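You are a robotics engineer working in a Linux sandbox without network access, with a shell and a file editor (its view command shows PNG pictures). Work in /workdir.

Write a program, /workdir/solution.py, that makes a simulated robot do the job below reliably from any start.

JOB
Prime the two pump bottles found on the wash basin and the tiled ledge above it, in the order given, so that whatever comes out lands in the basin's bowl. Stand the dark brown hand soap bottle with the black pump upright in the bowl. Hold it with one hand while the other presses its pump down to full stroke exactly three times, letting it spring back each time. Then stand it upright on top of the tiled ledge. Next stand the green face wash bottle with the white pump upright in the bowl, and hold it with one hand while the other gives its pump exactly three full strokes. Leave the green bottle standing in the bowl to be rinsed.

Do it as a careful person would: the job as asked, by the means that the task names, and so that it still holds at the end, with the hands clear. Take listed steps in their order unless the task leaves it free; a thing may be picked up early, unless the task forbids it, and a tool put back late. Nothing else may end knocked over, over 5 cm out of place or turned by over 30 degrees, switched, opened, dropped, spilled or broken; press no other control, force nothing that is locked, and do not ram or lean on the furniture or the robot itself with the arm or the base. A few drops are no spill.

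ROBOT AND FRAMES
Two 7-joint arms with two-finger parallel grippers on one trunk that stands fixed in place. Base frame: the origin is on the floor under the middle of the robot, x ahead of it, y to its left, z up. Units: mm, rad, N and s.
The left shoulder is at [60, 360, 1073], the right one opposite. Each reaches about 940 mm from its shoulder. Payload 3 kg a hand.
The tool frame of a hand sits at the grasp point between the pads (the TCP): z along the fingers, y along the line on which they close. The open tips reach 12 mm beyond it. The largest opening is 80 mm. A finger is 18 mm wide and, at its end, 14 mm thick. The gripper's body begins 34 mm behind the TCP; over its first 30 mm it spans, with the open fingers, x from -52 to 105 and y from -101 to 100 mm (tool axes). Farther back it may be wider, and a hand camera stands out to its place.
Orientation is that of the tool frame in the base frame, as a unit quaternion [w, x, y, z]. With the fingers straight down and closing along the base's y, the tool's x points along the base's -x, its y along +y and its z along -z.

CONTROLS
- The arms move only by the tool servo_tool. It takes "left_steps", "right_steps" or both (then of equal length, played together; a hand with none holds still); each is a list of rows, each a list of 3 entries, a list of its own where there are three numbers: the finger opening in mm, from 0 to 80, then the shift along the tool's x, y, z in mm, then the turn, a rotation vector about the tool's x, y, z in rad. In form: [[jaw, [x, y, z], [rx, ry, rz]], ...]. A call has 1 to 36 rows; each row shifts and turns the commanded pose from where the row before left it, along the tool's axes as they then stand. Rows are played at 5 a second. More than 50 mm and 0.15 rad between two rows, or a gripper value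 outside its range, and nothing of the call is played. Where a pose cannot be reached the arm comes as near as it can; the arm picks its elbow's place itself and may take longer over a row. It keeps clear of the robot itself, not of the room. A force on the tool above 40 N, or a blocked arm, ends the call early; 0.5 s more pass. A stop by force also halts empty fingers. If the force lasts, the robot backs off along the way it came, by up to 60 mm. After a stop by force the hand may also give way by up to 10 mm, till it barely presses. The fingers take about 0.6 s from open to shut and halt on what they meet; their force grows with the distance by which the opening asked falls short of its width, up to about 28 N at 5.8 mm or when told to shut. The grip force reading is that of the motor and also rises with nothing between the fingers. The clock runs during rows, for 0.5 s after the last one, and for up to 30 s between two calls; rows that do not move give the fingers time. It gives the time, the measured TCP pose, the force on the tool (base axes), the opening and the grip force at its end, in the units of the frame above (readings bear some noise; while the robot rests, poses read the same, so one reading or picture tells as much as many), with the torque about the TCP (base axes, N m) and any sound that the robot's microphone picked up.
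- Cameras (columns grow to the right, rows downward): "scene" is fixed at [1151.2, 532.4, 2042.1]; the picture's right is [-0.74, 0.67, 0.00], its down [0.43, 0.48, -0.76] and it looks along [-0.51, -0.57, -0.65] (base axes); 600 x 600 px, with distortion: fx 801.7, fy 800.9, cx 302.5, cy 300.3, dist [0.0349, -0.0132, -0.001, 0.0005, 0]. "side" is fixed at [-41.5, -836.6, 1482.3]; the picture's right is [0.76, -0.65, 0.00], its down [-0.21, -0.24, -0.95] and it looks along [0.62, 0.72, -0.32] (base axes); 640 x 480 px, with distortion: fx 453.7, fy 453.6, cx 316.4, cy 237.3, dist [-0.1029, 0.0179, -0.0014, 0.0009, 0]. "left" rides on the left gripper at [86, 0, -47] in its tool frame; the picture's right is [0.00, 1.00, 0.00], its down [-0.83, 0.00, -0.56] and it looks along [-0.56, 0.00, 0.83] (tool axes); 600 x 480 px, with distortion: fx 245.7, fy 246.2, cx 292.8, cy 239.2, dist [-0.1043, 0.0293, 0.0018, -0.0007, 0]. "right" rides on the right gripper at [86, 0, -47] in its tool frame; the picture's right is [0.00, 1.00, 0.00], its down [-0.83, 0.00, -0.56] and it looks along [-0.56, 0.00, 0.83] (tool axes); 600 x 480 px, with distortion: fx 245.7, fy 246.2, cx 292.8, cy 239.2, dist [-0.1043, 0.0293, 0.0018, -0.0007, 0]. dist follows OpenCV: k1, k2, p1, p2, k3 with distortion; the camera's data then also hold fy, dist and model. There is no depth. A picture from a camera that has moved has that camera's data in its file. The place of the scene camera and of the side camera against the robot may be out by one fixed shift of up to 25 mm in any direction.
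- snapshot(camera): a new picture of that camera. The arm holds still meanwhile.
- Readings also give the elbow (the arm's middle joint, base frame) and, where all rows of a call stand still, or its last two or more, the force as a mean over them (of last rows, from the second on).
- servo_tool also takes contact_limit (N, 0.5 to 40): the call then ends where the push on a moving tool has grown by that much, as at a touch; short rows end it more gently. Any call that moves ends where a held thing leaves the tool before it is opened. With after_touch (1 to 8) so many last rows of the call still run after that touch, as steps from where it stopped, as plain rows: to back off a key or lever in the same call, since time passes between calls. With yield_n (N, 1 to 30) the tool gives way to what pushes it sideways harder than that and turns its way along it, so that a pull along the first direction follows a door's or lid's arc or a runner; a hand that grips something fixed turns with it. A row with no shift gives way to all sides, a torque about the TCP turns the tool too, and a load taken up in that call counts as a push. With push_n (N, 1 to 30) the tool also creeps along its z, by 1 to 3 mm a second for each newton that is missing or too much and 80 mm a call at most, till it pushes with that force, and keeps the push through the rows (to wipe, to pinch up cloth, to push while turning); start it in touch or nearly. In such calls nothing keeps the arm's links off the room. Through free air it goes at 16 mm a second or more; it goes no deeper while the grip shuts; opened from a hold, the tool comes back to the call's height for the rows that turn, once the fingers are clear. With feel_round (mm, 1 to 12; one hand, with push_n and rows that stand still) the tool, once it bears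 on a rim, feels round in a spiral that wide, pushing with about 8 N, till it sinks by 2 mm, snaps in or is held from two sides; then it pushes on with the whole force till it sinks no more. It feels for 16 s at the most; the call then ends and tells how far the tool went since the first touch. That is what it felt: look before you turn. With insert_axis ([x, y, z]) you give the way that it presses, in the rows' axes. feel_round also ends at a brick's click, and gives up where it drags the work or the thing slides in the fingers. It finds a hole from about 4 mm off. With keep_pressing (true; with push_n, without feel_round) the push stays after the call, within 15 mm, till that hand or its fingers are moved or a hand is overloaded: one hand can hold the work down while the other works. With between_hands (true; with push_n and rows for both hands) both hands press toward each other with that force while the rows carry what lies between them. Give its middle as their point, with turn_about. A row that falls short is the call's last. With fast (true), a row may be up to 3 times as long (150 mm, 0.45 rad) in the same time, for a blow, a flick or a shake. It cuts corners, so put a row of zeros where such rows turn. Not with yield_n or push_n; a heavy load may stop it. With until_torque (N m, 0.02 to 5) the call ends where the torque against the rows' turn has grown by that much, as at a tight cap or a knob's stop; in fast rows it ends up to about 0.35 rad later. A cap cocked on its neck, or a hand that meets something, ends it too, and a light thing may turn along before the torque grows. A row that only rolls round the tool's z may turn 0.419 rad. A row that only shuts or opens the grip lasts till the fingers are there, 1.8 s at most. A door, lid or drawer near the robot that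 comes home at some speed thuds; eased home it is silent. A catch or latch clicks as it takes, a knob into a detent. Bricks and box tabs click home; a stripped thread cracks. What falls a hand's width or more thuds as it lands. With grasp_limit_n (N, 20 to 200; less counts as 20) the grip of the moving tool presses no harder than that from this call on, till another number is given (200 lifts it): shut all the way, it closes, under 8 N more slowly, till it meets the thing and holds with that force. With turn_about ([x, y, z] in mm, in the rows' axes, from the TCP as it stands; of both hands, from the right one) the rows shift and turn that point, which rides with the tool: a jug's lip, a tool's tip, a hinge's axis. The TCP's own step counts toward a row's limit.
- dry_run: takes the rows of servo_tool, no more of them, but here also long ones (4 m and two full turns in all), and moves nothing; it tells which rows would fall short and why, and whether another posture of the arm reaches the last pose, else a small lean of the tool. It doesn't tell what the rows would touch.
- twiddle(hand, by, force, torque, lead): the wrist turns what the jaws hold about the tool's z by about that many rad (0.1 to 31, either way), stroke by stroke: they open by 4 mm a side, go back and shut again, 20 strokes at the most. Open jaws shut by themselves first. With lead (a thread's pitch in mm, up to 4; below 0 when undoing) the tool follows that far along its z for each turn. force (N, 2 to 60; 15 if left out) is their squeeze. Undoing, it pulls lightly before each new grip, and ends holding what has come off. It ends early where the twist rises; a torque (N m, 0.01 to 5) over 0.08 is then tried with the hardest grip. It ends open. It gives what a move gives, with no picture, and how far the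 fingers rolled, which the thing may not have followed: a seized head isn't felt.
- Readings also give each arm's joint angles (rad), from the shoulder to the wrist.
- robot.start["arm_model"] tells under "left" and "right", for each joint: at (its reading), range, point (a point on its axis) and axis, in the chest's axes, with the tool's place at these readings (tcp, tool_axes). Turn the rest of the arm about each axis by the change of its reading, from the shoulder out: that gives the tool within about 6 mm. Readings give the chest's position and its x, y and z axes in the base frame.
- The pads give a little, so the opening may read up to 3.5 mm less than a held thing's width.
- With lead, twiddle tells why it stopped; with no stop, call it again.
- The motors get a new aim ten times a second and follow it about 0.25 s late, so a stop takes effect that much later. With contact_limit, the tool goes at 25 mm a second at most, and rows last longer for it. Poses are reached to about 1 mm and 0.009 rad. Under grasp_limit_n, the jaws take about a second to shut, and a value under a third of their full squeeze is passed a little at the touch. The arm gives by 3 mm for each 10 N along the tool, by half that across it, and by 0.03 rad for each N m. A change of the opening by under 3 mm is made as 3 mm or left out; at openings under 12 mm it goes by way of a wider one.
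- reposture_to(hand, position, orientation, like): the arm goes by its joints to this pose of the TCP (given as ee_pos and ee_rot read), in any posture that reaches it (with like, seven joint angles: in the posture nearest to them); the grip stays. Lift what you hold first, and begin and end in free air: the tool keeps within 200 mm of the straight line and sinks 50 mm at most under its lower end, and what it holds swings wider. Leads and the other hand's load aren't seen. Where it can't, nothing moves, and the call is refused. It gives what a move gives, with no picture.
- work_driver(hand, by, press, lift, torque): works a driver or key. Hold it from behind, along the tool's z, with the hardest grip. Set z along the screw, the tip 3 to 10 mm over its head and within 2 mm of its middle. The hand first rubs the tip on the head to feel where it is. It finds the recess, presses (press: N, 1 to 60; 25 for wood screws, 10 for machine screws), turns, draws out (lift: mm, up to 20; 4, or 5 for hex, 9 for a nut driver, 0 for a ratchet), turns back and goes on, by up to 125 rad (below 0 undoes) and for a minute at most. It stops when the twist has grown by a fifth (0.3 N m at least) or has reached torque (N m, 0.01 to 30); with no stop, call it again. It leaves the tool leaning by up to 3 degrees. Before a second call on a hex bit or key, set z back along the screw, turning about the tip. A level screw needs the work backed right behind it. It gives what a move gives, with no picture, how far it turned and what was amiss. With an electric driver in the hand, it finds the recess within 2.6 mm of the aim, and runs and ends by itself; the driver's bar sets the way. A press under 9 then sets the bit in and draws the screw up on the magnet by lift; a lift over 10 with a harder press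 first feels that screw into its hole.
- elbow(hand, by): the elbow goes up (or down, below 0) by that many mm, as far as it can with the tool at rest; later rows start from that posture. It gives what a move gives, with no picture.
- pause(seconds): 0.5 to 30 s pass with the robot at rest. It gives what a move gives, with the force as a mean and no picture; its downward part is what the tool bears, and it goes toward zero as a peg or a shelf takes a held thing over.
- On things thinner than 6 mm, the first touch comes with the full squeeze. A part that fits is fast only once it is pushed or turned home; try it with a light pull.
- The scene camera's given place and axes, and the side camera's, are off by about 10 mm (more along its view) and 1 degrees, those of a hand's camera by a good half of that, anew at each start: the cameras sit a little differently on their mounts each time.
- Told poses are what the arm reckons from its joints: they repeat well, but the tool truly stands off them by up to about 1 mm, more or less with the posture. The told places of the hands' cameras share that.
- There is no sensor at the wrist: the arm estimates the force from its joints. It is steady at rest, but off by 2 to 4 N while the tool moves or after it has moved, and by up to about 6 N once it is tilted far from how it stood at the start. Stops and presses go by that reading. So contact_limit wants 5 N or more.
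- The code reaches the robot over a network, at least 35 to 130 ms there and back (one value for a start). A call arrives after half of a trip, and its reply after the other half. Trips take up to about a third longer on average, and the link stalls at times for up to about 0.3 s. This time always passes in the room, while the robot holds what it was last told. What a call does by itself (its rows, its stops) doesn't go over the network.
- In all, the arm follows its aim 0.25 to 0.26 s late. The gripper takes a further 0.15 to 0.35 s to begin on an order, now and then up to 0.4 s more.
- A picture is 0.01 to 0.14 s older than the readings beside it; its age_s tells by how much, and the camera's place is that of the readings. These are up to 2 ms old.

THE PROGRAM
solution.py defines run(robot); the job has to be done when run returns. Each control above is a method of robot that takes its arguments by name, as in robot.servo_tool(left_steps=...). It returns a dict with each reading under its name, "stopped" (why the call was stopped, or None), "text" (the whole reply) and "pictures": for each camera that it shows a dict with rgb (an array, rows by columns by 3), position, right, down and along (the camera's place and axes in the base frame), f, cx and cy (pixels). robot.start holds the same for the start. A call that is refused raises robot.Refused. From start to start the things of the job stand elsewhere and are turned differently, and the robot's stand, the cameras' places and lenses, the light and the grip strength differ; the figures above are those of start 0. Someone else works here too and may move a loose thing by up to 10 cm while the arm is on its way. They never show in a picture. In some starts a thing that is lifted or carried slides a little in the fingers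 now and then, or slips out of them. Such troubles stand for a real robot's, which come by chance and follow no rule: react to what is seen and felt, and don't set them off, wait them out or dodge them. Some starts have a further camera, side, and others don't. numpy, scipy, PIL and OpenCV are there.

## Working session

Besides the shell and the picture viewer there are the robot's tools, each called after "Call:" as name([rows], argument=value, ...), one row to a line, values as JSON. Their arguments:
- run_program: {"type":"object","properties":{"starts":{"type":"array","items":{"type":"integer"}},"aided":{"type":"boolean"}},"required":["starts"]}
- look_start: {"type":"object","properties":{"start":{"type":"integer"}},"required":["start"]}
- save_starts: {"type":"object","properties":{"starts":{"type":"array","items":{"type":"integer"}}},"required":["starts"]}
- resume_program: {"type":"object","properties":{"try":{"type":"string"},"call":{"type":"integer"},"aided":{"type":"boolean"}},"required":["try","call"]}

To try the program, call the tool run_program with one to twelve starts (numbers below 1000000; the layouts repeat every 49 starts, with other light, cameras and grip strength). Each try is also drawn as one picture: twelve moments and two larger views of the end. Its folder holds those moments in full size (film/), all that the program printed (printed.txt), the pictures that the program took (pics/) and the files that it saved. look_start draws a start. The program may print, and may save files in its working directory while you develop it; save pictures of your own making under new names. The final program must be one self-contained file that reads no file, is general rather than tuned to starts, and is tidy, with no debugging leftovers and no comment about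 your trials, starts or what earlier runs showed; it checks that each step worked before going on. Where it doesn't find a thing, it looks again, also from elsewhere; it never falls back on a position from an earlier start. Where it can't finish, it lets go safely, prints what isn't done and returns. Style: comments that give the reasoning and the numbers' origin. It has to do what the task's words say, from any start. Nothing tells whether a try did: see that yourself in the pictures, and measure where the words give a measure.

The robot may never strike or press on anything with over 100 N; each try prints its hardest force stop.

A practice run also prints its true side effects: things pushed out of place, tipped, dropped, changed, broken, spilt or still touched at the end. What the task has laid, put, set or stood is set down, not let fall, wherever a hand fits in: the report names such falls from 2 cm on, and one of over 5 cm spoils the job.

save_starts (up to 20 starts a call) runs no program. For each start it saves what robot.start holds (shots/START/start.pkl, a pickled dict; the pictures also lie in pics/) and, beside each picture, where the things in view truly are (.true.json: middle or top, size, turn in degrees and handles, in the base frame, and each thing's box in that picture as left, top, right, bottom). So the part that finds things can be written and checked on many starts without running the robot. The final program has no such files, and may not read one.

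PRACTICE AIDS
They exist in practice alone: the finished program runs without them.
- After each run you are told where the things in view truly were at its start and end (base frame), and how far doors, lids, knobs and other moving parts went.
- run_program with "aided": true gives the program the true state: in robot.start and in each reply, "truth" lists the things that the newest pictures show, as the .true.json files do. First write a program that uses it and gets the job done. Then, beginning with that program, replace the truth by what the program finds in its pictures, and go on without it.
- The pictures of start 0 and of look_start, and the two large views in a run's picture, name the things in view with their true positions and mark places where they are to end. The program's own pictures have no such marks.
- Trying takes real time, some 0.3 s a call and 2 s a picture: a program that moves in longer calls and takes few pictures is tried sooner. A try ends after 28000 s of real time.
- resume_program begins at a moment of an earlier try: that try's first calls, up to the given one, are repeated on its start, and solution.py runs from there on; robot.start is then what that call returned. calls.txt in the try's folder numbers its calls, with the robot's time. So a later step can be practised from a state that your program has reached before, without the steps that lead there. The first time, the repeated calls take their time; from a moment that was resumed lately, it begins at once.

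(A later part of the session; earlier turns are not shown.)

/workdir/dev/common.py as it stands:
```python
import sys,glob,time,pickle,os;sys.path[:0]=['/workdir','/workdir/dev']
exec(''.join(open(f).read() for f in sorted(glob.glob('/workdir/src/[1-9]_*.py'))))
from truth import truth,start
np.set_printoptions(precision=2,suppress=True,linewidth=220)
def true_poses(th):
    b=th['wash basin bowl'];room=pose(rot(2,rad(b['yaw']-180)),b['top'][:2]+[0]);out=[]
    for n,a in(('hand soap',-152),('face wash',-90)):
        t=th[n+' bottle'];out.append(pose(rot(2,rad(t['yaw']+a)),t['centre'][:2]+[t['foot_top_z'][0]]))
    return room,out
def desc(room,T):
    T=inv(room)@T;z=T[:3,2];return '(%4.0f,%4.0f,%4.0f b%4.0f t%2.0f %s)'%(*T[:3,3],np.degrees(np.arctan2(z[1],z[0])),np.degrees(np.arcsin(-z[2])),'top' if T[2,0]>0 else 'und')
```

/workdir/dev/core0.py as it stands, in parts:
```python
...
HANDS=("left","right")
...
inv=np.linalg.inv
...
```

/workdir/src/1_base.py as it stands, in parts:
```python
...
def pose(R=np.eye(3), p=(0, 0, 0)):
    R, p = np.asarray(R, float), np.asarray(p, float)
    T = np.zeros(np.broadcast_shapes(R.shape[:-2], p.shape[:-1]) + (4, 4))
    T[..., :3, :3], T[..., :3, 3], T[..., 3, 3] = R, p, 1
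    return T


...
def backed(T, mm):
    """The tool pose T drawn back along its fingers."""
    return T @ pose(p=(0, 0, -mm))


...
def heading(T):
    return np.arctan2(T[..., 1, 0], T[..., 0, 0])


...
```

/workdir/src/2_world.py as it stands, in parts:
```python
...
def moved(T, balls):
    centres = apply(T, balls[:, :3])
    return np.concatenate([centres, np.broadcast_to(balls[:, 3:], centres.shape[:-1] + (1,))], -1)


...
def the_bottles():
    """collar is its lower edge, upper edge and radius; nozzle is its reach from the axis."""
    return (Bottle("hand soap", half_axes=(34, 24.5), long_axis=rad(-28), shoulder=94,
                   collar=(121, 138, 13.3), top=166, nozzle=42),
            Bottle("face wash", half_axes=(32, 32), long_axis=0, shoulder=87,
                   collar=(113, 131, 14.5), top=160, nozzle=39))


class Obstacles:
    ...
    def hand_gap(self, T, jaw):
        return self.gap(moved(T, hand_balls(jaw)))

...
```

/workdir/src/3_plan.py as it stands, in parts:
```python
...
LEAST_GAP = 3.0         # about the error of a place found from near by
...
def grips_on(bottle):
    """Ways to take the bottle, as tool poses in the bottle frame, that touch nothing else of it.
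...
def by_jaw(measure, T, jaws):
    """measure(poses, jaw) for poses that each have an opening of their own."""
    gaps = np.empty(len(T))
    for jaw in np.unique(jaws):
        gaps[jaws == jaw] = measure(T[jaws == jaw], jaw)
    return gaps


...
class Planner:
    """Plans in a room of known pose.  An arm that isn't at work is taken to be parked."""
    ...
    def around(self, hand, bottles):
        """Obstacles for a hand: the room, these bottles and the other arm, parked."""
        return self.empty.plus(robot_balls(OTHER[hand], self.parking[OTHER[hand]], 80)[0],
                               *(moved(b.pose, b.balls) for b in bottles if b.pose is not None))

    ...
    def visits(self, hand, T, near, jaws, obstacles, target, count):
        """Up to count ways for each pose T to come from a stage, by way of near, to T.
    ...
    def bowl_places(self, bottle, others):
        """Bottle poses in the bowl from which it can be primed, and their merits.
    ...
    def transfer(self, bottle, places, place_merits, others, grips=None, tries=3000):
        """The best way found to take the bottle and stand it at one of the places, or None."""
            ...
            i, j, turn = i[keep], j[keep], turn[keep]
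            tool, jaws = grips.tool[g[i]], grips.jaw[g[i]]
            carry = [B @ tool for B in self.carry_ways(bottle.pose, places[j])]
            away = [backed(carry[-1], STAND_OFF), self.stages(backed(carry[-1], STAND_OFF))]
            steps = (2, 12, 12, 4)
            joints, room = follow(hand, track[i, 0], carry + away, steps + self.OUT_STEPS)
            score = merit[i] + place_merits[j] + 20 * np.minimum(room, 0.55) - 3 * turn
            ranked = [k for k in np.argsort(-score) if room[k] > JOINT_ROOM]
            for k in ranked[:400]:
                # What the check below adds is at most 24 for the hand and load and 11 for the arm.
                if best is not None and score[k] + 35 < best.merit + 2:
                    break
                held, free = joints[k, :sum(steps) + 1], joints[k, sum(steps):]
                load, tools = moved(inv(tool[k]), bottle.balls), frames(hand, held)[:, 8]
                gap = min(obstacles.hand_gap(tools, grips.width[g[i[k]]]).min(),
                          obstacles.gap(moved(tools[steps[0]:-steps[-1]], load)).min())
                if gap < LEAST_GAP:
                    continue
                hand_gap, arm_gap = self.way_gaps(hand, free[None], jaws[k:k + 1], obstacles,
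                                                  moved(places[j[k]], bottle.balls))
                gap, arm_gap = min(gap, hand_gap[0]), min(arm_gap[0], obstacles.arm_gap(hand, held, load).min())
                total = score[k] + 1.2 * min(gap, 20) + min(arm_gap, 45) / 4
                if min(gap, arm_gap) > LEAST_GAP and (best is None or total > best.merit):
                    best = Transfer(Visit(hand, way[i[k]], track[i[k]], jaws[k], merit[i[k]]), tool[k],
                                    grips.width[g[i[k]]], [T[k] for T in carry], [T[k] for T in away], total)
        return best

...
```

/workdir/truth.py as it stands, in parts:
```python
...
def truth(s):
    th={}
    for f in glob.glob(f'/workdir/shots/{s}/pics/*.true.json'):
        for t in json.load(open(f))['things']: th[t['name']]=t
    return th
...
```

```bash
cd /workdir; cat dev/core0.py | sed -n 1,400p; cat dev/exp2.py
```

```text
import numpy as np, cv2, pickle, time
from scipy.spatial.transform import Rotation as Rot
from scipy.optimize import least_squares

HANDS=("left","right")
OTHER={"left":"right","right":"left"}
DH=[(0,333,0),(0,0,-90),(0,316,90),(82.5,0,90),(-82.5,384,-90),(0,0,90),(88,0,90)]
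Q_LO=np.array([-2.862,-1.727,-2.862,0.105,-2.862,-0.575,-3.647]);Q_HI=np.array([2.862,1.727,2.862,3.036,2.862,3.124,2.076])
Q_SIGN=np.array([1,1,1,-1,1,-1,1.]);Q_ZERO=np.array([0,0,0,0,0,np.pi,np.pi/4])
MIRROR=np.diag([1.,-1,1,1]);SHOULDER=np.array([60.,-360,1073])
def rot(axis,a):
    a=np.asarray(a,float);c,s=np.cos(a),np.sin(a);i,j=(axis+1)%3,(axis+2)%3
    R=np.zeros(a.shape+(3,3));R[...,axis,axis]=1;R[...,i,i]=c;R[...,j,j]=c;R[...,j,i]=s;R[...,i,j]=-s
    return R
def pose(R=np.eye(3),p=(0,0,0)):
    R,p=np.asarray(R,float),np.asarray(p,float)
    T=np.zeros(np.broadcast_shapes(R.shape[:-2],p.shape[:-1])+(4,4));T[...,:3,:3]=R;T[...,:3,3]=p;T[...,3,3]=1
    return T
inv=np.linalg.inv
def apply(T,P): return np.asarray(P,float)@np.swapaxes(T[...,:3,:3],-1,-2)+(T[...,None,:3,3] if T.ndim>2 else T[:3,3])
LINK=[pose(rot(0,np.radians(al)))@pose(p=(a,0,d)) for a,d,al in DH]
FLANGE=pose(rot(2,.75*np.pi),(0,0,207))
def frames(hand,q):
    th=np.atleast_2d(q)*Q_SIGN+Q_ZERO
    F=np.empty((len(th),9,4,4));F[:,0]=pose(p=(60,-360,740))
    for i in range(7): F[:,i+1]=F[:,i]@LINK[i]@pose(rot(2,th[:,i]))
    F[:,8]=F[:,7]@FLANGE
    if hand=="left":
        F=MIRROR@F;F[:,8]=F[:,8]@MIRROR
    return F
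def fk(hand,q): return frames(hand,q)[:,8] if np.ndim(q)>1 else frames(hand,q)[0,8]
def ik(hand,T,q7):
    """T (...,4,4), q7 (...) -> (...,4,7), nan where there's none"""
    if hand=="left": T=MIRROR@T@MIRROR
    t7=np.asarray(q7)+np.pi/4
    F6=T@inv(FLANGE)@pose(rot(2,-t7))@inv(LINK[6]);R6=F6[...,:3,:3]
    d=np.einsum('...ji,...j->...i',R6,SHOULDER-F6[...,:3,3]);x,y,z=np.moveaxis(d,-1,0)
    a,b=np.hypot(316,82.5),np.hypot(384,82.5);out=[]
    with np.errstate(invalid='ignore',divide='ignore'):
        t4=-(np.arctan2(82.5,316)+np.arctan2(82.5,384)+np.arccos(((d*d).sum(-1)-a*a-b*b)/(2*a*b)))
        dx=82.5-82.5*np.cos(t4)-316*np.sin(t4);dy=82.5*np.sin(t4)-316*np.cos(t4)-384
        s=np.arcsin(dy/np.hypot(x,y))
        for t6 in(s-np.arctan2(y,x),np.pi-s-np.arctan2(y,x)):
            t6=(t6+1)%(2*np.pi)-1
            t5=np.arctan2(z/dx,(np.cos(t6)*x-np.sin(t6)*y)/dx)
            R3=R6@rot(2,-t6)@LINK[5][:3,:3].T@rot(2,-t5)@LINK[4][:3,:3].T@rot(2,-t4)@LINK[3][:3,:3].T
            for k in(1,-1):
                th=[np.arctan2(k*R3[...,1,2],k*R3[...,0,2]),k*np.arccos(np.clip(R3[...,2,2],-1,1)),np.arctan2(k*R3[...,2,1],-k*R3[...,2,0]),t4,t5,t6,t7+0*t4]
                out.append((np.stack(th,-1)-Q_ZERO)*Q_SIGN)
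    return np.stack(out,-2)
def limit_margin(q): return np.minimum(q-Q_LO,Q_HI-q).min(-1)
ARM={0:[(0,0,70,80),(-80,0,50,80)],1:[(0,-75,0,57),(0,-30,0,60),(0,0,-120,62),(0,0,-170,62)],2:[(0,0,30,60),(0,0,75,57),(0,-65,20,60),(0,-120,0,60),(0,-170,0,60)],
3:[(0,0,-60,57),(0,0,-100,60),(45,25,-30,58),(82,58,0,56),(82,20,0,57)],4:[(0,0,20,57),(0,0,58,56),(-45,40,25,58),(-82,95,0,59),(-82,60,0,57)],
5:[(0,35,0,52),(0,82,0,52),(0,0,-220,59),(0,45,-180,50),(0,75,-140,38),(0,85,-100,36),(0,90,-60,38)],6:[(0,0,9,52),(45,10,5,52),(88,40,0,50),(88,0,0,48),(88,-25,0,48)],7:[(0,0,72,47),(42,42,83,32)]}
HAND=[(0,y,-62,30) for y in(-76,-38,0,38,76)]+[(0,y,-85,33) for y in(-72,-36,0,36,72)]+[(90,0,-55,24),(60,0,-72,12),(-38,0,-65,26)]+[(0,y,z,16) for y in(-50,0,50) for z in(-22,0)]
SPH=np.array([(k,)+s for k,v in ARM.items() for s in v]+[(8,)+s for s in HAND],float)
SK=SPH[:,0].astype(int);SP=np.c_[SPH[:,1:4],np.ones(len(SPH))];SR=SPH[:,4]
def spheres(hand,q): return np.einsum('nsij,sj->nsi',frames(hand,q)[:,SK,:3],SP)
def box_dist(P,B):
    B=np.asarray(B,float);d=np.abs(P[...,None,:]-(B[:,::2]+B[:,1::2])/2)-(B[:,1::2]-B[:,::2])/2
    return (np.linalg.norm(np.maximum(d,0),axis=-1)+np.minimum(d.max(-1),0)).min(-1)
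ROOM=[(278,900,-1200,400,0,1197),(455,900,-2000,2000,0,2500),(300,900,360,1500,1280,2200),(-280,900,475,2000,0,890),(50,900,520,2000,0,1150),
(-200,280,-302,302,600,882),(90,280,-35,35,880,1030),(330,500,-1200,-540,1195,1420),(390,500,-450,-245,1195,1320),(335,430,295,400,1195,1270),(-100,900,-1400,-1000,0,2500)]
BODY=[(-200,165,-480,480,680,740),(-175,-65,-55,55,740,1750)]
SELF=(SK[:,None]>=5)&(SK[None]<=1)|(SK[:,None]>=6)&(SK[None]<=2)|(SK[:,None]==8)&(SK[None]<=4)
SI,SJ=np.nonzero(SELF)
class World:
    def __init__(s,T,extra=()): s.T=T;s.Ti=inv(T);s.boxes=ROOM+list(extra)
    def clear(s,hand,q,qo):
        P=spheres(hand,q);m=SK>=2
        c=(box_dist(apply(s.Ti,P[:,m]),s.boxes)-SR[m]).min(1)
        c=np.minimum(c,(box_dist(P[:,m],BODY)-SR[m]).min(1))
        c=np.minimum(c,(np.linalg.norm(P[:,SI]-P[:,SJ],axis=-1)-SR[SI]-SR[SJ]).min(1))
        O=spheres(OTHER[hand],qo)[0]
        D=np.sqrt(np.maximum((P*P).sum(-1)[...,None]+(O*O).sum(-1)-2*P@O.T,0))-SR[:,None]-SR
        return np.minimum(c,D.min((1,2)))
def line(a,b,step=.04): return a+np.linspace(0,1,int(np.abs(b-a).max()/step)+2)[:,None]*(b-a)
def rrt(free,a,b,rng,n=600):
    ok=lambda x,y:free(line(x,y)).all()
    if ok(a,b): return [a,b]
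    trees=[([a],[-1]),([b],[-1])]
    def grow(tree,x,far):
        N,par=tree;i=int(np.argmin(np.linalg.norm(np.array(N)-x,axis=1)));L=line(N[i],x)[:far];f=free(L)
        k=len(L) if f.all() else int(np.argmin(f))-1
        if k<2: return False
        N.append(L[k-1]);par.append(i);return np.allclose(N[-1],x)
    for it in range(n):
        A,B=trees[it%2],trees[1-it%2];x=np.clip(a+rng.random()*(b-a)+rng.normal(0,.7,7),Q_LO+.1,Q_HI-.1)
        m=len(A[0]);grow(A,x,20)
        if len(A[0])>m and grow(B,A[0][-1],999):
            def back(t):
                i=len(t[0])-1;o=[]
                while i>=0:o.append(t[0][i]);i=t[1][i]
                return o
            p=back(trees[0])[::-1]+back(trees[1])[1:]
            for _ in range(40):
                if len(p)<3:break
                i,j=sorted(rng.choice(len(p)-1,2,replace=False));x=p[i]+rng.random()*(p[i+1]-p[i]);y=p[j]+rng.random()*(p[j+1]-p[j])
                if ok(x,y): p=p[:i+1]+[x,y]+p[j+1:]
            o=[p[0]];i=0
            while i<len(p)-1:
                i=next((j for j in range(len(p)-1,i+1,-1) if ok(p[i],p[j])),i+1);o.append(p[i])
            return o
CAM=pose(np.array([[0,1,0],[-.826,0,-.5636],[-.5636,0,.826]]).T,(86,0,-47))
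def unit(v): v=np.asarray(v,float);return v/np.linalg.norm(v,axis=-1,keepdims=True)
def look_poses(eye,at,rolls=np.radians(np.arange(0,360,15))):
    z=unit(np.subtract(at,eye));x=unit(np.cross(z,(.01,0.0,1)));R=np.c_[x,np.cross(z,x),z]
    return pose(R@rot(2,rolls),eye)@inv(CAM)
Q7=np.linspace(Q_LO[6]+.15,Q_HI[6]-.15,37)
class Bot:
    def __init__(s,robot):
        s.r=robot;s.s=robot.start;s.rng=np.random.default_rng(0);s.log=[];s.n=0
    def q(s,h): return np.array(s.s[h+'_joint angles'],float)
    def T(s,h): return pose(Rot.from_quat(s.s[h+'_ee_rot'],scalar_first=True).as_matrix(),s.s[h+'_ee_pos'])
    def call(s,name,**k):
        r=getattr(s.r,name)(**k);s.s={**s.s,**r};s.last=r
        s.log.append((name,k,{a:b for a,b in r.items()}));return r
    def hop(s,h,q):
        T=fk(h,q);t=s.s['t']
        r=s.call('reposture_to',hand=h,position=T[:3,3].tolist(),orientation=Rot.from_matrix(T[:3,:3]).as_quat(scalar_first=True).tolist(),like=q.tolist())
        if r['stopped'] or np.abs(s.q(h)-q).max()>.1: print('hop',h,'dq',np.round(s.q(h)-q,3),'dp',np.round(s.T(h)[:3,3]-T[:3,3],1),'t',round(r['t']-t,1),r['stopped'])
    def goto(s,h,Ts,margin=25,hop=.6):
        Q=ik(h,Ts.reshape(-1,1,4,4),Q7[None]).reshape(-1,7);Q=Q[(limit_margin(Q)>.15)&(Q[:,3]>.6)]
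        q0=s.q(h);qo=s.q(OTHER[h])
        if not len(Q): print('no ik');return False
        c=s.w.clear(h,Q,qo);cost=np.linalg.norm(Q-q0,axis=1)-np.minimum(c,60)/40-2*np.minimum(limit_margin(Q),.5);cost[c<margin]=1e9
        for i in np.argsort(cost)[:3]:
            if cost[i]>1e8:break
            m=min(margin,s.w.clear(h,q0,qo)[0]-1)
            p=rrt(lambda x:s.w.clear(h,x,qo)>=m,q0,Q[i],s.rng)
            if p:
                for a,b in zip(p,p[1:]):
                    for x in line(a,b,hop)[1:]: s.hop(h,x)
                return True
        print('no path',c.max());return False
    def rows(s,h,T1,jaw,step=20,turn=.1,T0=None):
        T0=s.T(h) if T0 is None else T0;D=inv(T0)@T1;rv=Rot.from_matrix(D[:3,:3]).as_rotvec();n=int(max(np.linalg.norm(D[:3,3])/step,np.linalg.norm(rv)/turn))+1
        return [[float(jaw),(Rot.from_rotvec(rv*i/n).inv().apply(D[:3,3]/n)).tolist(),(rv/n).tolist()] for i in range(n)]
    def move(s,h,T1,jaw=80,step=20,**k):
        return s.call('servo_tool',**{h+'_steps':s.rows(h,T1,jaw,step)},**k)
    def snap(s,c): return s.call('snapshot',camera=c)['pictures'][c]
    def save(s): pickle.dump((s.r.start,s.log),open('log.pkl','wb'))
def true_room(st):
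    th={t['name']:t for t in st['truth']};b=th['wash basin bowl']
    return pose(rot(2,np.radians(b['yaw']-180)),b['top'][:2]+[0]),th
def run(robot):
    np.set_printoptions(precision=2,suppress=True,linewidth=200)
    b=Bot(robot)
    T,th=true_room(robot.start);ex=[];C={}
    for n in('hand soap bottle','face wash bottle'):
        c=C[n]=apply(inv(T),th[n]['centre']);ex.append((c[0]-40,c[0]+40,c[1]-40,c[1]+40,c[2]-70,c[2]+100))
    b.w=World(T,ex);W=lambda *p:apply(T,p);home={h:b.T(h) for h in HANDS}
    def look(h,eye,at,rolls=None):
        Ts=look_poses(W(*eye),W(*at)) if rolls is None else look_poses(W(*eye),W(*at),np.radians(rolls))
        try:
            if b.goto(h,Ts,margin=15,hop=1.0): b.snap(h);print('pic',len(b.log),h,eye)
        except robot.Refused as e: print('refused',e)
    try:
        h='right';s=C['hand soap bottle']
        b.goto('left',pose(p=(-30,200,-50))@home['left'])
        for eye,rolls in(((0,-200,1200),[0]),((0,-150,1200),[90,-90]),((0,-100,1250),[180]),((50,-147,1040),None),((100,-147,1010),None),((100,-260,1020),None),((150,-330,1020),None),((90,-50,1100),None),((170,-150,1200),None)):
            look(h,eye,s+[0,0,50],rolls)
        for eye in((110,-190,1000),(0,-100,1020),(0,100,1050)): look(h,eye,(190,12,960))
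        for jaw in(40,0):
            b.call('servo_tool',right_steps=[[jaw,[0,0,0],[0,0,0]]]*4);b.snap(h)
        # bowl floor
        down=lambda yaw:rot(2,yaw)@np.diag([-1.,1,-1])
        for yaw,pts in((0,[(0,0),(30,0),(-30,0),(-60,0),(-90,0),(-120,0),(-30,-40),(-30,40),(30,-60),(60,-70)]),(np.pi/2,[(-10,-80),(-10,-110),(-10,-140),(-10,-170),(-10,-200),(-10,80),(-10,130)])):
            b.goto(h,T@pose(down(yaw),(0,-20,1000)))
            b.move(h,T@pose(down(yaw),(0,-20,840)),0)
            for u,v in pts:
                b.move(h,T@pose(down(yaw),(u,v,835)),0,contact_limit=8)
                r=b.move(h,T@pose(down(yaw),(u,v,770)),0,step=3,contact_limit=6)
                print('probe',u,v,apply(inv(T),r[h+'_ee_pos'])-[0,0,12],r[h+'_wrist_force'],r['stopped'])
                b.move(h,T@pose(down(yaw),(u,v,835)),0)
            b.move(h,T@pose(down(yaw),(0,-20,860)),0);b.move(h,T@pose(down(yaw),(0,-20,1000)),80)
        b.goto(h,pose(down(0),(420,-120,1150)))
        h='left'
        for eye,at in(((420,150,1190),(420,-120,1200)),((420,100,1150),(420,-120,1190)),((450,60,1100),(420,-120,1190)),((270,50,1150),(420,-120,1190))):
            look(h,apply(inv(T),eye),apply(inv(T),at))
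        b.goto('right',pose(p=(-30,-200,-50))@home['right'])
        g=C['face wash bottle']
        for eye,rolls in(((150,126,1450),[0]),((150,100,1450),[90,-90]),((150,50,1450),[180]),((230,126,1330),None),((260,126,1300),None),((260,0,1330),None),((300,126,1480),None)):
            look(h,eye,g+[0,0,45],rolls)
        look(h,(100,250,1400),(400,400,1300));look(h,(100,-100,1400),(400,-300,1250));look(h,(50,100,1150),(0,0,780))
    finally: b.save()
```

View /workdir/start0/pics/000_scene.png

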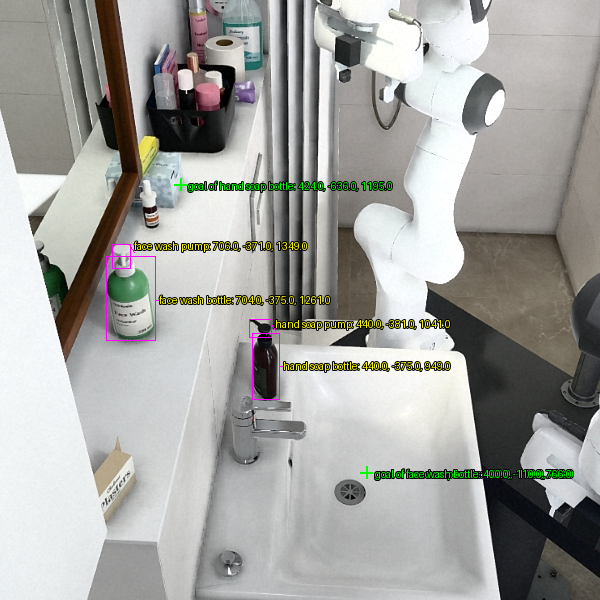

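View /workdir/start0/pics/000_side.png

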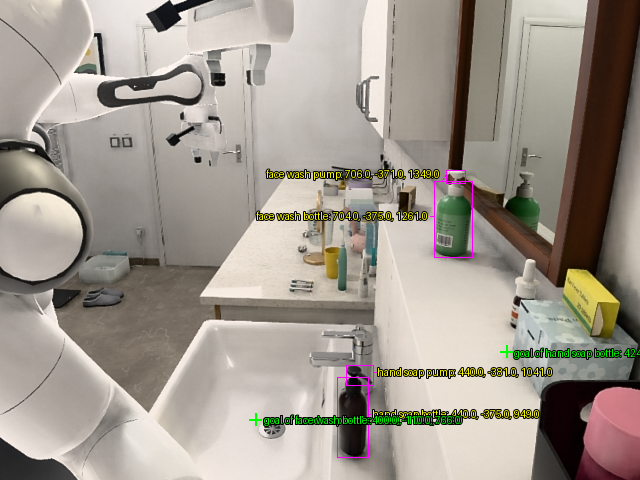

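```bash
cd /workdir; ls runs/005_start48 runs/005_start48/pics | head -80; cat mont.py truth.py kin.py ortho.py; cat dev/ba.py
```

```text
runs/005_start48:
calls.txt
film
film.png
log.pkl
pics
printed.txt
solution.py

runs/005_start48/pics:
000_left.json
000_left.png
000_right.json
000_right.png
000_scene.json
000_scene.png
000_side.json
000_side.png
006_right.json
006_right.png
010_right.json
010_right.png
012_right.json
012_right.png
016_right.json
016_right.png
018_right.json
018_right.png
020_right.json
020_right.png
024_right.json
024_right.png
029_right.json
029_right.png
033_right.json
033_right.png
040_right.json
040_right.png
045_right.json
045_right.png
048_right.json
048_right.png
050_right.json
050_right.png
136_left.json
136_left.png
138_left.json
138_left.png
140_left.json
140_left.png
146_left.json
146_left.png
155_left.json
155_left.png
159_left.json
159_left.png
162_left.json
162_left.png
164_left.json
164_left.png
166_left.json
166_left.png
168_left.json
168_left.png
172_left.json
172_left.png
175_left.json
175_left.png
177_left.json
177_left.png
import sys,cv2,numpy as np
def mont(ims,cols,w,h,labels=None):
    rows=(len(ims)+cols-1)//cols
    M=np.zeros((rows*h,cols*w,3),np.uint8)
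    for i,im in enumerate(ims):
        s=min(w/im.shape[1],h/im.shape[0])
        r=cv2.resize(im,None,fx=s,fy=s,interpolation=cv2.INTER_AREA if s<1 else cv2.INTER_CUBIC)[:h,:w]
        if labels: cv2.putText(r,str(labels[i]),(4,16),0,0.55,(0,0,255),2)
        M[i//cols*h:i//cols*h+r.shape[0],i%cols*w:i%cols*w+r.shape[1]]=r
    return M
if __name__=='__main__':
    out,cols,w,h=sys.argv[1],int(sys.argv[2]),int(sys.argv[3]),int(sys.argv[4])
    fs=sys.argv[5:]
    cv2.imwrite(out,mont([cv2.imread(f) for f in fs],cols,w,h,[f.replace('shots/','').replace('/pics/','/')[-24:-4] for f in fs]))
import json,pickle,glob,os,numpy as np
def truth(s):
    th={}
    for f in glob.glob(f'/workdir/shots/{s}/pics/*.true.json'):
        for t in json.load(open(f))['things']: th[t['name']]=t
    return th
def room(th):
    b=th['wash basin bowl'];a=np.radians(b['yaw']-180)
    R=np.array([[np.cos(a),-np.sin(a),0],[np.sin(a),np.cos(a),0],[0,0,1]]);o=np.array([b['top'][0],b['top'][1],0.])
    return R,o,b['yaw']-180
def start(s): return pickle.load(open(f'/workdir/shots/{s}/start.pkl','rb'))
import numpy as np
from scipy.spatial.transform import Rotation as Rot
DH=[(0,333,0),(0,0,-90),(0,316,90),(82.5,0,90),(-82.5,384,-90),(0,0,90),(88,0,90)]
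def frames(side,q):
    s=1 if side=='right' else -1
    qp=[s*q[0],q[1],s*q[2],-q[3],s*q[4],np.pi-q[5],s*q[6]+np.pi/4]
    T=np.eye(4);T[:3,3]=[60,-360*s,740];out=[T]
    for (a,d,al),t in zip(DH,qp):
        ca,sa=np.cos(np.radians(al)),np.sin(np.radians(al));c,n=np.cos(t),np.sin(t)
        T=T@np.array([[c,-n,0,a],[n*ca,c*ca,-sa,-d*sa],[n*sa,c*sa,ca,d*ca],[0,0,0,1]]);out.append(T)
    H=np.eye(4);H[:3,:3]=Rot.from_euler('z',135,degrees=True).as_matrix();H[2,3]=207
    out.append(T@H);return out
def project(p,P):
    import cv2
    R=np.array([p['right'],p['down'],p['along']]);X=(np.atleast_2d(P)-p['position'])@R.T
    x,y=X[:,0]/X[:,2],X[:,1]/X[:,2];k1,k2,p1,p2,k3=p['dist'];r=x*x+y*y;g=1+k1*r+k2*r*r+k3*r**3
    return np.c_[p['f']*(x*g+2*p1*x*y+p2*(r+2*x*x))+p['cx'],p['fy']*(y*g+p1*(r+2*y*y)+2*p2*x*y)+p['cy']],X[:,2]
from truth import *;from kin import project
import cv2
def warp(p,P,shape):
    uv,d=project(p,P);R=np.array([p['right'],p['down'],p['along']]);X=(P-p['position'])@R.T
    h,w=p['rgb'].shape[:2]
    ok=(d>10)&(np.hypot(X[:,0],X[:,1])<1.7*d)&(uv[:,0]>0)&(uv[:,0]<w-1)&(uv[:,1]>0)&(uv[:,1]<h-1)
    im=cv2.remap(p['rgb'],uv[:,0].reshape(shape).astype('f4'),uv[:,1].reshape(shape).astype('f4'),cv2.INTER_LINEAR)
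    return im,ok.reshape(shape)
def grid(im,xs,ys,step=100):
    im=im.copy()
    for i,x in enumerate(xs):
        if x%step==0: cv2.line(im,(i,0),(i,8),(0,0,255));cv2.putText(im,str(int(x)),(i-12,20),0,.4,(0,0,255));im[::6,i]=(0,0,255)
    for i,y in enumerate(ys):
        if y%step==0: cv2.putText(im,str(int(y)),(2,i-2),0,.4,(0,0,255));im[i,::6]=(0,0,255)
    return im
if __name__=='__main__':
  out=[]
  for kind,val,A,B,cams in(('z',880,np.arange(800,-700,-2),np.arange(500,-300,-2),('left','right')),('z',1195,np.arange(500,-1000,-2),np.arange(600,200,-2),('left','right')),('u',440,np.arange(800,-700,-2),np.arange(1900,1100,-2),('scene','side'))):
    a,b=np.meshgrid(A,B);P=np.c_[b.ravel(),a.ravel(),np.full(a.size,val)] if kind=='z' else np.c_[np.full(a.size,val),a.ravel(),b.ravel()]
    S=[]
    for s in range(49):
        st=start(s);R,o,_=room(truth(s))
        for c in cams:
            im,ok=warp(st['pictures'][c],P@R.T+o,a.shape);im=im.astype('f2');im[~ok]=np.nan;S.append(im)
    S=np.array(S);m=np.concatenate([np.nanmedian(S[:,i:i+50].astype('f4'),0) for i in range(0,S.shape[1],50)])
    out.append(grid(np.ascontiguousarray(np.nan_to_num(m).astype('u1')[...,::-1]),A,B))
  cv2.imwrite('view/a.png',cv2.resize(np.vstack(out),None,fx=1.5,fy=1.5,interpolation=cv2.INTER_CUBIC))
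import sys;sys.path[:0]=['/workdir','/workdir/dev']
from core0 import *
np.set_printoptions(precision=2,suppress=True,linewidth=200)
def tool(st,h): return pose(Rot.from_quat(st[h+'_ee_rot'],scalar_first=True).as_matrix(),st[h+'_ee_pos'])
def campose(p):
    u,_,vt=np.linalg.svd(np.c_[p['right'],p['down'],p['along']]);return pose(u@vt,p['position'])
def views(run,h):
    st,log=pickle.load(open(run+'/log.pkl','rb'));cur=dict(st);out=[(st['pictures'][h],dict(cur))]
    for name,k,r in log:
        cur.update(r)
        if h in r.get('pictures',{}): out.append((r['pictures'][h],dict(cur)))
    return out
def K(p): return np.array([[p['f'],0,p['cx']],[0,p['fy'],p['cy']],[0,0,1]])
def rays(p,uv):
    x=cv2.undistortPointsIter(np.asarray(uv,'f8').reshape(-1,1,2),K(p),p['dist'],None,None,(3,50,1e-9)).reshape(-1,2);return unit(np.c_[x,np.ones(len(x))])
def delta(x): return pose(Rot.from_rotvec(np.radians(x[3:6])).as_matrix(),x[:3])
def pads(p):
    g=cv2.GaussianBlur(p['rgb'].astype('f4').mean(2),(0,0),.7);out=[]
    for x0,x1 in((90,260),(330,510)):
        r=g[280:430,x0:x1];m=(r<(np.percentile(r,4)+np.percentile(r,60))/2+8).astype('u1');m=cv2.morphologyEx(m,cv2.MORPH_OPEN,np.ones((7,7)))
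        n,l,s,c=cv2.connectedComponentsWithStats(m);i=1+np.argmax(s[1:,4]);out.append(list(c[i]+[x0,280])+[s[i,4]])
    return np.array(out)
def ba(V,show=True):
    sift=cv2.SIFT_create(contrastThreshold=.02);F=[]
    for p,st in V:
        g=cv2.resize(cv2.cvtColor(p['rgb'],cv2.COLOR_RGB2GRAY),None,fx=2,fy=2,interpolation=cv2.INTER_CUBIC);m=np.full(g.shape,255,'u1');m[600:]=0;m[600:800,480:700]=255
        k,d=sift.detectAndCompute(g,m);F.append((rays(p,(np.array([a.pt for a in k])+.5)/2-.5-.125),d,campose(p)))
    M=[]
    for i in range(len(F)):
        for j in range(i):
            if np.linalg.norm(F[i][2][:3,3]-F[j][2][:3,3])<15: continue
            for a,b in cv2.BFMatcher().knnMatch(F[i][1],F[j][1],k=2):
                if a.distance<.7*b.distance: M.append((F[i][0][a.queryIdx],F[j][0][a.trainIdx],F[i][2],F[j][2]))
    A,B,TA,TB=[np.array(x) for x in zip(*M)]
    def res(x):
        Ta,Tb=TA@delta(x),TB@delta(x);a=np.einsum('nij,nj->ni',Ta[:,:3,:3],A);b=np.einsum('nij,nj->ni',Tb[:,:3,:3],B);t=unit(Tb[:,:3,3]-Ta[:,:3,3])
        return 245*(np.cross(a,b)*t).sum(1)/np.sqrt((np.cross(t,a)**2).sum(1)+(np.cross(t,b)**2).sum(1))
    x=np.zeros(6)
    for sc in(5,2,.7,.4): x=least_squares(res,x,loss='cauchy',f_scale=sc).x
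    r=res(x);ok=np.abs(r)<1.2
    J=least_squares(lambda x:res(x)[ok],x).jac
    if show:print(len(M),ok.sum(),r[ok].std(),x,np.sqrt(np.diag(inv(J.T@J)))*r[ok].std())
    return x
if __name__=='__main__':
  for h in HANDS:
    V=views('runs/005_start48',h)
    print(np.array([(inv(tool(st,h))@campose(p))[:3,3] for p,st in V]).T)
    x=ba(V);C=CAM@delta(x)
    P=np.array([pads(p) for p,st in V[:11]]);P=np.median(P,0);print(P)
    d=rays(V[0][0],P[:,:2])@C[:3,:3].T
    for y in(43,44,45,46): print(y,C[:3,3]+d*((np.array([-y,y])-C[1,3])/d[:,1])[:,None])
    np.save(f'dev/x48{h}.npy',x)
```

```bash
cd /workdir; python3 -c "
from truth import *
th=truth(48)
for k,v in th.items(): print(v)
" | cut -c1-400; cat > dev/t3.py <<'E'
from common import *
s=int(sys.argv[1])
room,P=true_poses(truth(s));B=the_bottles()
for b,p in zip(B,P):b.pose=p
pl=Planner(room,np.random.default_rng(0));b=B[0];o=[B[1]]
print((inv(room)@b.pose)[:3,3],np.degrees(heading(inv(room)@b.pose)))
g=grips_on(b);print(len(g.jaw),np.unique(g.jaw,return_counts=True))
T=b.pose@g.tool
for h in HANDS:
    ob=pl.around(h,o)
    gap=np.minimum(by_jaw(ob.hand_gap,T,g.jaw),by_jaw(ob.hand_gap,backed(T,STAND_OFF),g.jaw))
    for i in np.argsort(-gap)[:12]:print(h,desc(room,T[i]),g.jaw[i],round(gap[i],1),round(g.merit[i],1))
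    r=pl.visits(h,T,backed(T,STAND_OFF),g.jaw,ob,moved(b.pose,b.balls),3);print(h,len(r[0]))
E
export OMP_NUM_THREADS=1; python3 dev/t3.py 48
```

```text
{'name': 'hand soap bottle', 'centre': [615.0, -42.0, 949.0], 'size': [68.0, 49.0, 139.0], 'yaw': 8.0, 'tilt': 0, 'foot_top_z': [880.0, 1019.0], 'box': [222, 214, 245, 251]}
{'name': 'wash basin bowl', 'top': [360.0, 105.0, 766.0], 'size': [200.0, 300.0], 'yaw': 180.0}
{'name': 'hand soap pump', 'centre': [610.0, -45.0, 1041.0], 'handles': [[615.0, -42.0, 1046.0]], 'moves': 'slides', 'axis': [0.0, 0.0, -1.0], 'now': -0.0, 'shut_open': [0.0, 11.0], 'box': [215, 241, 230, 257]}
{'name': 'tiled ledge', 'top': [750.0, -250.0, 1195.0], 'size': [180.0, 1440.0], 'yaw': 180.0}
{'name': 'face wash bottle', 'centre': [761.0, 231.0, 1261.0], 'size': [64.0, 64.0, 132.0], 'yaw': 95.0, 'tilt': 0, 'foot_top_z': [1195.0, 1327.0], 'box': [316, 328, 347, 392]}
{'name': 'face wash pump', 'centre': [766.0, 231.0, 1349.0], 'handles': [[761.0, 231.0, 1355.0]], 'moves': 'slides', 'axis': [0.0, 0.0, -1.0], 'now': -0.0, 'shut_open': [0.0, 11.0], 'box': [330, 390, 343, 407]}
[ 255. -147.  880.] -144.0
598 (array([38., 58., 80.]), array([287, 287,  24]))
left ( 249,-147, 967 b   0 t10 top) 80.0 28.5 5.7
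left ( 249,-147, 966 b  -0 t-0 top) 80.0 27.0 8.8
left ( 252,-147,1012 b  -4 t-0 top) 38.0 24.2 5.1
left ( 252,-147,1013 b  -4 t10 und) 38.0 23.7 5.0
left ( 252,-147,1013 b  -4 t10 top) 38.0 23.7 5.0
left ( 252,-147,1012 b  -4 t-0 top) 58.0 23.5 11.1
left ( 252,-147,1012 b   6 t-0 top) 38.0 23.3 4.7
left ( 252,-147,1013 b  -4 t10 und) 58.0 23.0 11.0
left ( 252,-147,1013 b  -4 t10 top) 58.0 23.0 11.0
left ( 249,-148, 966 b   8 t-0 top) 80.0 22.4 8.9
left ( 252,-147,1012 b   6 t-0 top) 58.0 22.2 10.7
left ( 249,-148, 967 b   8 t10 top) 80.0 21.9 5.8
left 58
right ( 249,-147, 967 b   0 t10 top) 80.0 28.5 5.7
right ( 249,-147, 966 b  -0 t-0 top) 80.0 27.0 8.8
right ( 252,-147,1012 b  -4 t-0 top) 38.0 24.2 5.1
right ( 252,-147,1013 b  -4 t10 und) 38.0 23.7 5.0
right ( 252,-147,1013 b  -4 t10 top) 38.0 23.7 5.0
right ( 252,-147,1012 b  -4 t-0 top) 58.0 23.5 11.1
right ( 252,-147,1012 b   6 t-0 top) 38.0 23.3 4.7
right ( 252,-147,1013 b  -4 t10 und) 58.0 23.0 11.0
right ( 252,-147,1013 b  -4 t10 top) 58.0 23.0 11.0
right ( 249,-148, 966 b   8 t-0 top) 80.0 22.4 8.9
right ( 252,-147,1012 b   6 t-0 top) 58.0 22.2 10.7
right ( 249,-148, 967 b   8 t10 top) 80.0 21.9 5.8
right 48
```

```bash
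cd /workdir; cat >> dev/t3.py <<'E'
places,m=pl.bowl_places(b,o)
L=inv(room)@places
for uv in np.unique(L[:,:2,3].round(),axis=0):
    k=(np.abs(L[:,:2,3]-uv).max(1)<1);print(uv,sorted(zip(np.degrees(heading(L[k])).round().astype(int).tolist(),m[k].round().astype(int).tolist())))
E
export OMP_NUM_THREADS=1; python3 dev/t3.py 48 | tail -5
```

```text
right ( 249,-148, 967 b   8 t10 top) 80.0 21.9 5.8
right 48
[-40.   0.] [(-170, 117), (-160, 118), (-150, 119), (-140, 120), (-130, 120), (-120, 121), (-110, 120), (-100, 120), (-90, 119), (-80, 118), (-70, 117), (30, 108), (40, 109), (50, 109), (60, 110), (70, 111), (80, 112), (90, 111), (100, 110), (110, 111), (120, 112), (130, 111), (140, 110), (150, 109), (160, 109), (170, 108)]
[-30.  55.] [(-170, 102), (-160, 103), (-150, 103), (-140, 104), (-130, 103), (-120, 103), (-110, 102), (-100, 101), (-90, 100), (30, 107), (40, 108), (50, 115), (60, 116), (70, 117), (80, 117), (90, 118), (100, 119), (110, 118), (120, 117), (130, 117), (140, 116), (150, 115), (160, 95), (170, 100), (180, 101)]
[10. 80.] [(10, 113), (20, 114), (30, 114), (40, 115), (50, 116), (60, 117), (70, 118), (80, 119), (90, 118), (100, 117), (110, 116), (120, 115), (130, 114)]
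```

```bash
cd /workdir; cat > dev/t4.py <<'E'
from common import *
import inspect,textwrap
src=open('/workdir/src/3_plan.py').read()
src=src.replace("            for k in ranked[:400]:","            print(hand,len(g),len(keep),len(ranked),(room<0).sum())\n            for k in ranked[:400]:")
src=src.replace("                if gap < LEAST_GAP:\n","                if gap < LEAST_GAP:\n                    if DBG: print('  gap',obstacles.hand_gap(tools, grips.width[g[i[k]]]).min(),obstacles.gap(moved(tools[steps[0]:-steps[-1]], load)).round())\n")
src=src.replace("                total = score","                if DBG: print('  g2',desc(self.room,way[i[k],0]),desc(self.room,carry[-1][k]),gap,arm_gap)\n                total = score")
exec(src);DBG=True
s=int(sys.argv[1])
room,P=true_poses(truth(s));B=the_bottles()
for b,p in zip(B,P):b.pose=p
pl=Planner(room,np.random.default_rng(0));b=B[0];o=[B[1]]
places,m=pl.bowl_places(b,o)
print(pl.transfer(b,places,m-m.max(),o))
E
export OMP_NUM_THREADS=1; python3 dev/t4.py 48 | cut -c1-200 | awk 'NR<25 || /^(left|right)/'
```

```text
left 60 1926 42 1874
  g2 ( 252,-148,1012 b  16 t-0 top) ( -40,  -3, 898 b  90 t-0 top) -1.0 -35.49993896484375
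  g2 ( 252,-148,1012 b  16 t-0 top) ( -40,  -3, 898 b  90 t-0 top) -1.0 -35.5
  g2 ( 252,-148,1012 b  16 t-0 top) ( -40,  -3, 898 b  90 t-0 top) -1.0 -35.49993896484375
  g2 ( 252,-148,1012 b  26 t-0 top) ( -40,  -3, 898 b  90 t-0 top) -1.0 -35.5
  g2 ( 252,-148,1012 b  26 t-0 top) ( -40,  -3, 898 b  90 t-0 top) -1.0 -35.4998779296875
  g2 ( 252,-148,1012 b  26 t-0 top) ( -40,  -3, 898 b  90 t-0 top) -1.0 -35.49993896484375
  g2 ( 252,-148,1012 b  26 t-0 top) ( -40,  -3, 898 b  90 t-0 top) 8.396513621012367 -35.4998779296875
  g2 ( 252,-148,1012 b  16 t-0 top) ( -40,  -3, 898 b  90 t-0 top) 8.39656321207682 -35.4998779296875
  g2 ( 252,-148,1012 b  26 t-0 top) ( -39,  -3, 898 b 100 t-0 top) 4.733438491821289 -35.49993896484375
  g2 ( 252,-148,1012 b  16 t-0 top) ( -40,  -3, 898 b  90 t-0 top) -1.0 -35.49993896484375
  g2 ( 252,-148,1012 b  16 t-0 top) ( -40,  -3, 898 b  90 t-0 top) -1.0 -35.4998779296875
  g2 ( 252,-148,1012 b  26 t-0 top) ( -40,  -3, 898 b  90 t-0 top) 8.396540323893227 -35.4998779296875
  g2 ( 252,-148,1012 b  16 t-0 top) ( -40,  -3, 898 b  90 t-0 top) 8.396567026774086 -35.4998779296875
  g2 ( 252,-148,1012 b  16 t-0 top) ( -40,  -3, 898 b  90 t-0 top) -1.0 -35.4998779296875
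  g2 ( 252,-148,1012 b  26 t-0 top) ( -40,  -3, 898 b  90 t-0 top) -1.0 -35.4998779296875
  g2 ( 252,-148,1012 b  16 t-0 top) ( -40,  -3, 898 b  90 t-0 top) 8.396605173746742 -35.5
  g2 ( 252,-148,1012 b  16 t-0 top) ( -40,  -3, 898 b  90 t-0 top) -1.0 -35.49993896484375
  g2 ( 252,-148,1012 b  26 t-0 top) ( -40,  -3, 898 b  90 t-0 top) 8.396540323893227 -35.4998779296875
  g2 ( 253,-149,1012 b  36 t-0 top) ( -40,  -3, 898 b  90 t-0 top) -1.0 -35.4998779296875
  g2 ( 252,-148,1012 b  16 t-0 top) ( -40,  -3, 898 b  90 t-0 top) 8.396586100260414 -35.4998779296875
  gap 9.3626708984375 [13. 18. 24. 29. 34. 40. 42. 43. 45. 46. 47. 48. 44. 33. 21. 10. -0.  4. 19. 37. 54. 68. 79. 74. 55.]
  g2 ( 252,-147,1013 b  -4 t10 top) ( -32,  53, 899 b  40 t10 top) -1.0 -7.161464691162109
  g2 ( 252,-147,1013 b  -4 t10 top) ( -32,  53, 899 b  40 t10 top) -1.0 -7.160575866699219
right 48 1387 239 1136
```

```bash
cd /workdir; cat > dev/t3.py <<'E'
from common import *
s=int(sys.argv[1])
room,P=true_poses(truth(s));B=the_bottles()
for b,p in zip(B,P):b.pose=p
pl=Planner(room,np.random.default_rng(0));b=B[0];o=[B[1]]
g=grips_on(b)
T=b.pose@g.tool
h='left'
ob=pl.around(h,o)
gap=np.minimum(by_jaw(ob.hand_gap,T,g.jaw),by_jaw(ob.hand_gap,backed(T,STAND_OFF),g.jaw))
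for i in np.nonzero((g.jaw==80)|(gap>0)&(g.jaw==38))[0]:print(h,desc(room,T[i]),g.jaw[i],round(gap[i],1),round(g.merit[i],1))
E
export OMP_NUM_THREADS=1; python3 dev/t3.py 48
```

```text
left ( 253,-145,1013 b -34 t20 und) 38.0 9.6 4.4
left ( 253,-145,1013 b -34 t20 top) 38.0 9.6 4.4
left ( 252,-146,1013 b -24 t10 und) 38.0 0.1 7.9
left ( 252,-146,1013 b -24 t10 top) 38.0 0.1 7.9
left ( 252,-146,1012 b -14 t-0 und) 38.0 14.5 8.7
left ( 252,-146,1012 b -14 t-0 top) 38.0 14.5 5.9
left ( 252,-146,1013 b -14 t10 und) 38.0 17.4 6.5
left ( 252,-146,1013 b -14 t10 top) 38.0 17.4 6.5
left ( 252,-147,1012 b  -4 t-0 und) 38.0 17.0 8.7
left ( 252,-147,1012 b  -4 t-0 top) 38.0 24.2 5.1
left ( 252,-147,1013 b  -4 t10 und) 38.0 23.7 5.0
left ( 252,-147,1013 b  -4 t10 top) 38.0 23.7 5.0
left ( 252,-147,1012 b   6 t-0 und) 38.0 17.0 8.7
left ( 252,-147,1012 b   6 t-0 top) 38.0 23.3 4.7
left ( 252,-148,1012 b  16 t-0 und) 38.0 17.0 4.5
left ( 252,-148,1012 b  16 t-0 top) 38.0 18.9 4.9
left ( 252,-148,1012 b  26 t-0 top) 38.0 14.8 5.5
left ( 253,-149,1012 b  36 t-0 top) 38.0 9.9 6.7
left ( 261,-147, 966 b-180 t-0 und) 80.0 -33.0 8.8
left ( 261,-147, 966 b-180 t-0 top) 80.0 -33.0 8.8
left ( 261,-147, 967 b-180 t10 und) 80.0 -33.0 5.7
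left ( 261,-147, 967 b-180 t10 top) 80.0 -33.0 5.7
left ( 261,-146, 966 b-172 t-0 und) 80.0 -33.0 8.9
left ( 261,-146, 966 b-172 t-0 top) 80.0 -33.0 8.9
left ( 261,-146, 967 b-172 t10 und) 80.0 -33.0 5.8
left ( 261,-146, 967 b-172 t10 top) 80.0 -33.0 5.8
left ( 261,-145, 966 b-164 t-0 und) 80.0 -33.0 8.8
left ( 261,-145, 966 b-164 t-0 top) 80.0 -33.0 8.8
left ( 261,-145, 967 b-164 t10 und) 80.0 -33.0 5.7
left ( 261,-145, 967 b-164 t10 top) 80.0 -33.0 5.7
left ( 249,-147, 966 b  -0 t-0 und) 80.0 -23.0 8.8
left ( 249,-147, 966 b  -0 t-0 top) 80.0 27.0 8.8
left ( 249,-147, 967 b   0 t10 und) 80.0 -15.1 5.7
left ( 249,-147, 967 b   0 t10 top) 80.0 28.5 5.7
left ( 249,-148, 966 b   8 t-0 und) 80.0 -23.0 8.9
left ( 249,-148, 966 b   8 t-0 top) 80.0 22.4 8.9
left ( 249,-148, 967 b   8 t10 und) 80.0 -15.1 5.8
left ( 249,-148, 967 b   8 t10 top) 80.0 21.9 5.8
left ( 249,-149, 966 b  16 t-0 und) 80.0 -23.0 8.8
left ( 249,-149, 966 b  16 t-0 top) 80.0 16.0 8.8
left ( 249,-149, 967 b  16 t10 und) 80.0 -15.1 5.7
left ( 249,-149, 967 b  16 t10 top) 80.0 15.5 5.7
```

```bash
cd /workdir; python3 mont.py view/a.png 3 600 480 runs/005_start48/pics/0{16,18,20,24,29,33}_right.png
```

```text
(no output)
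```

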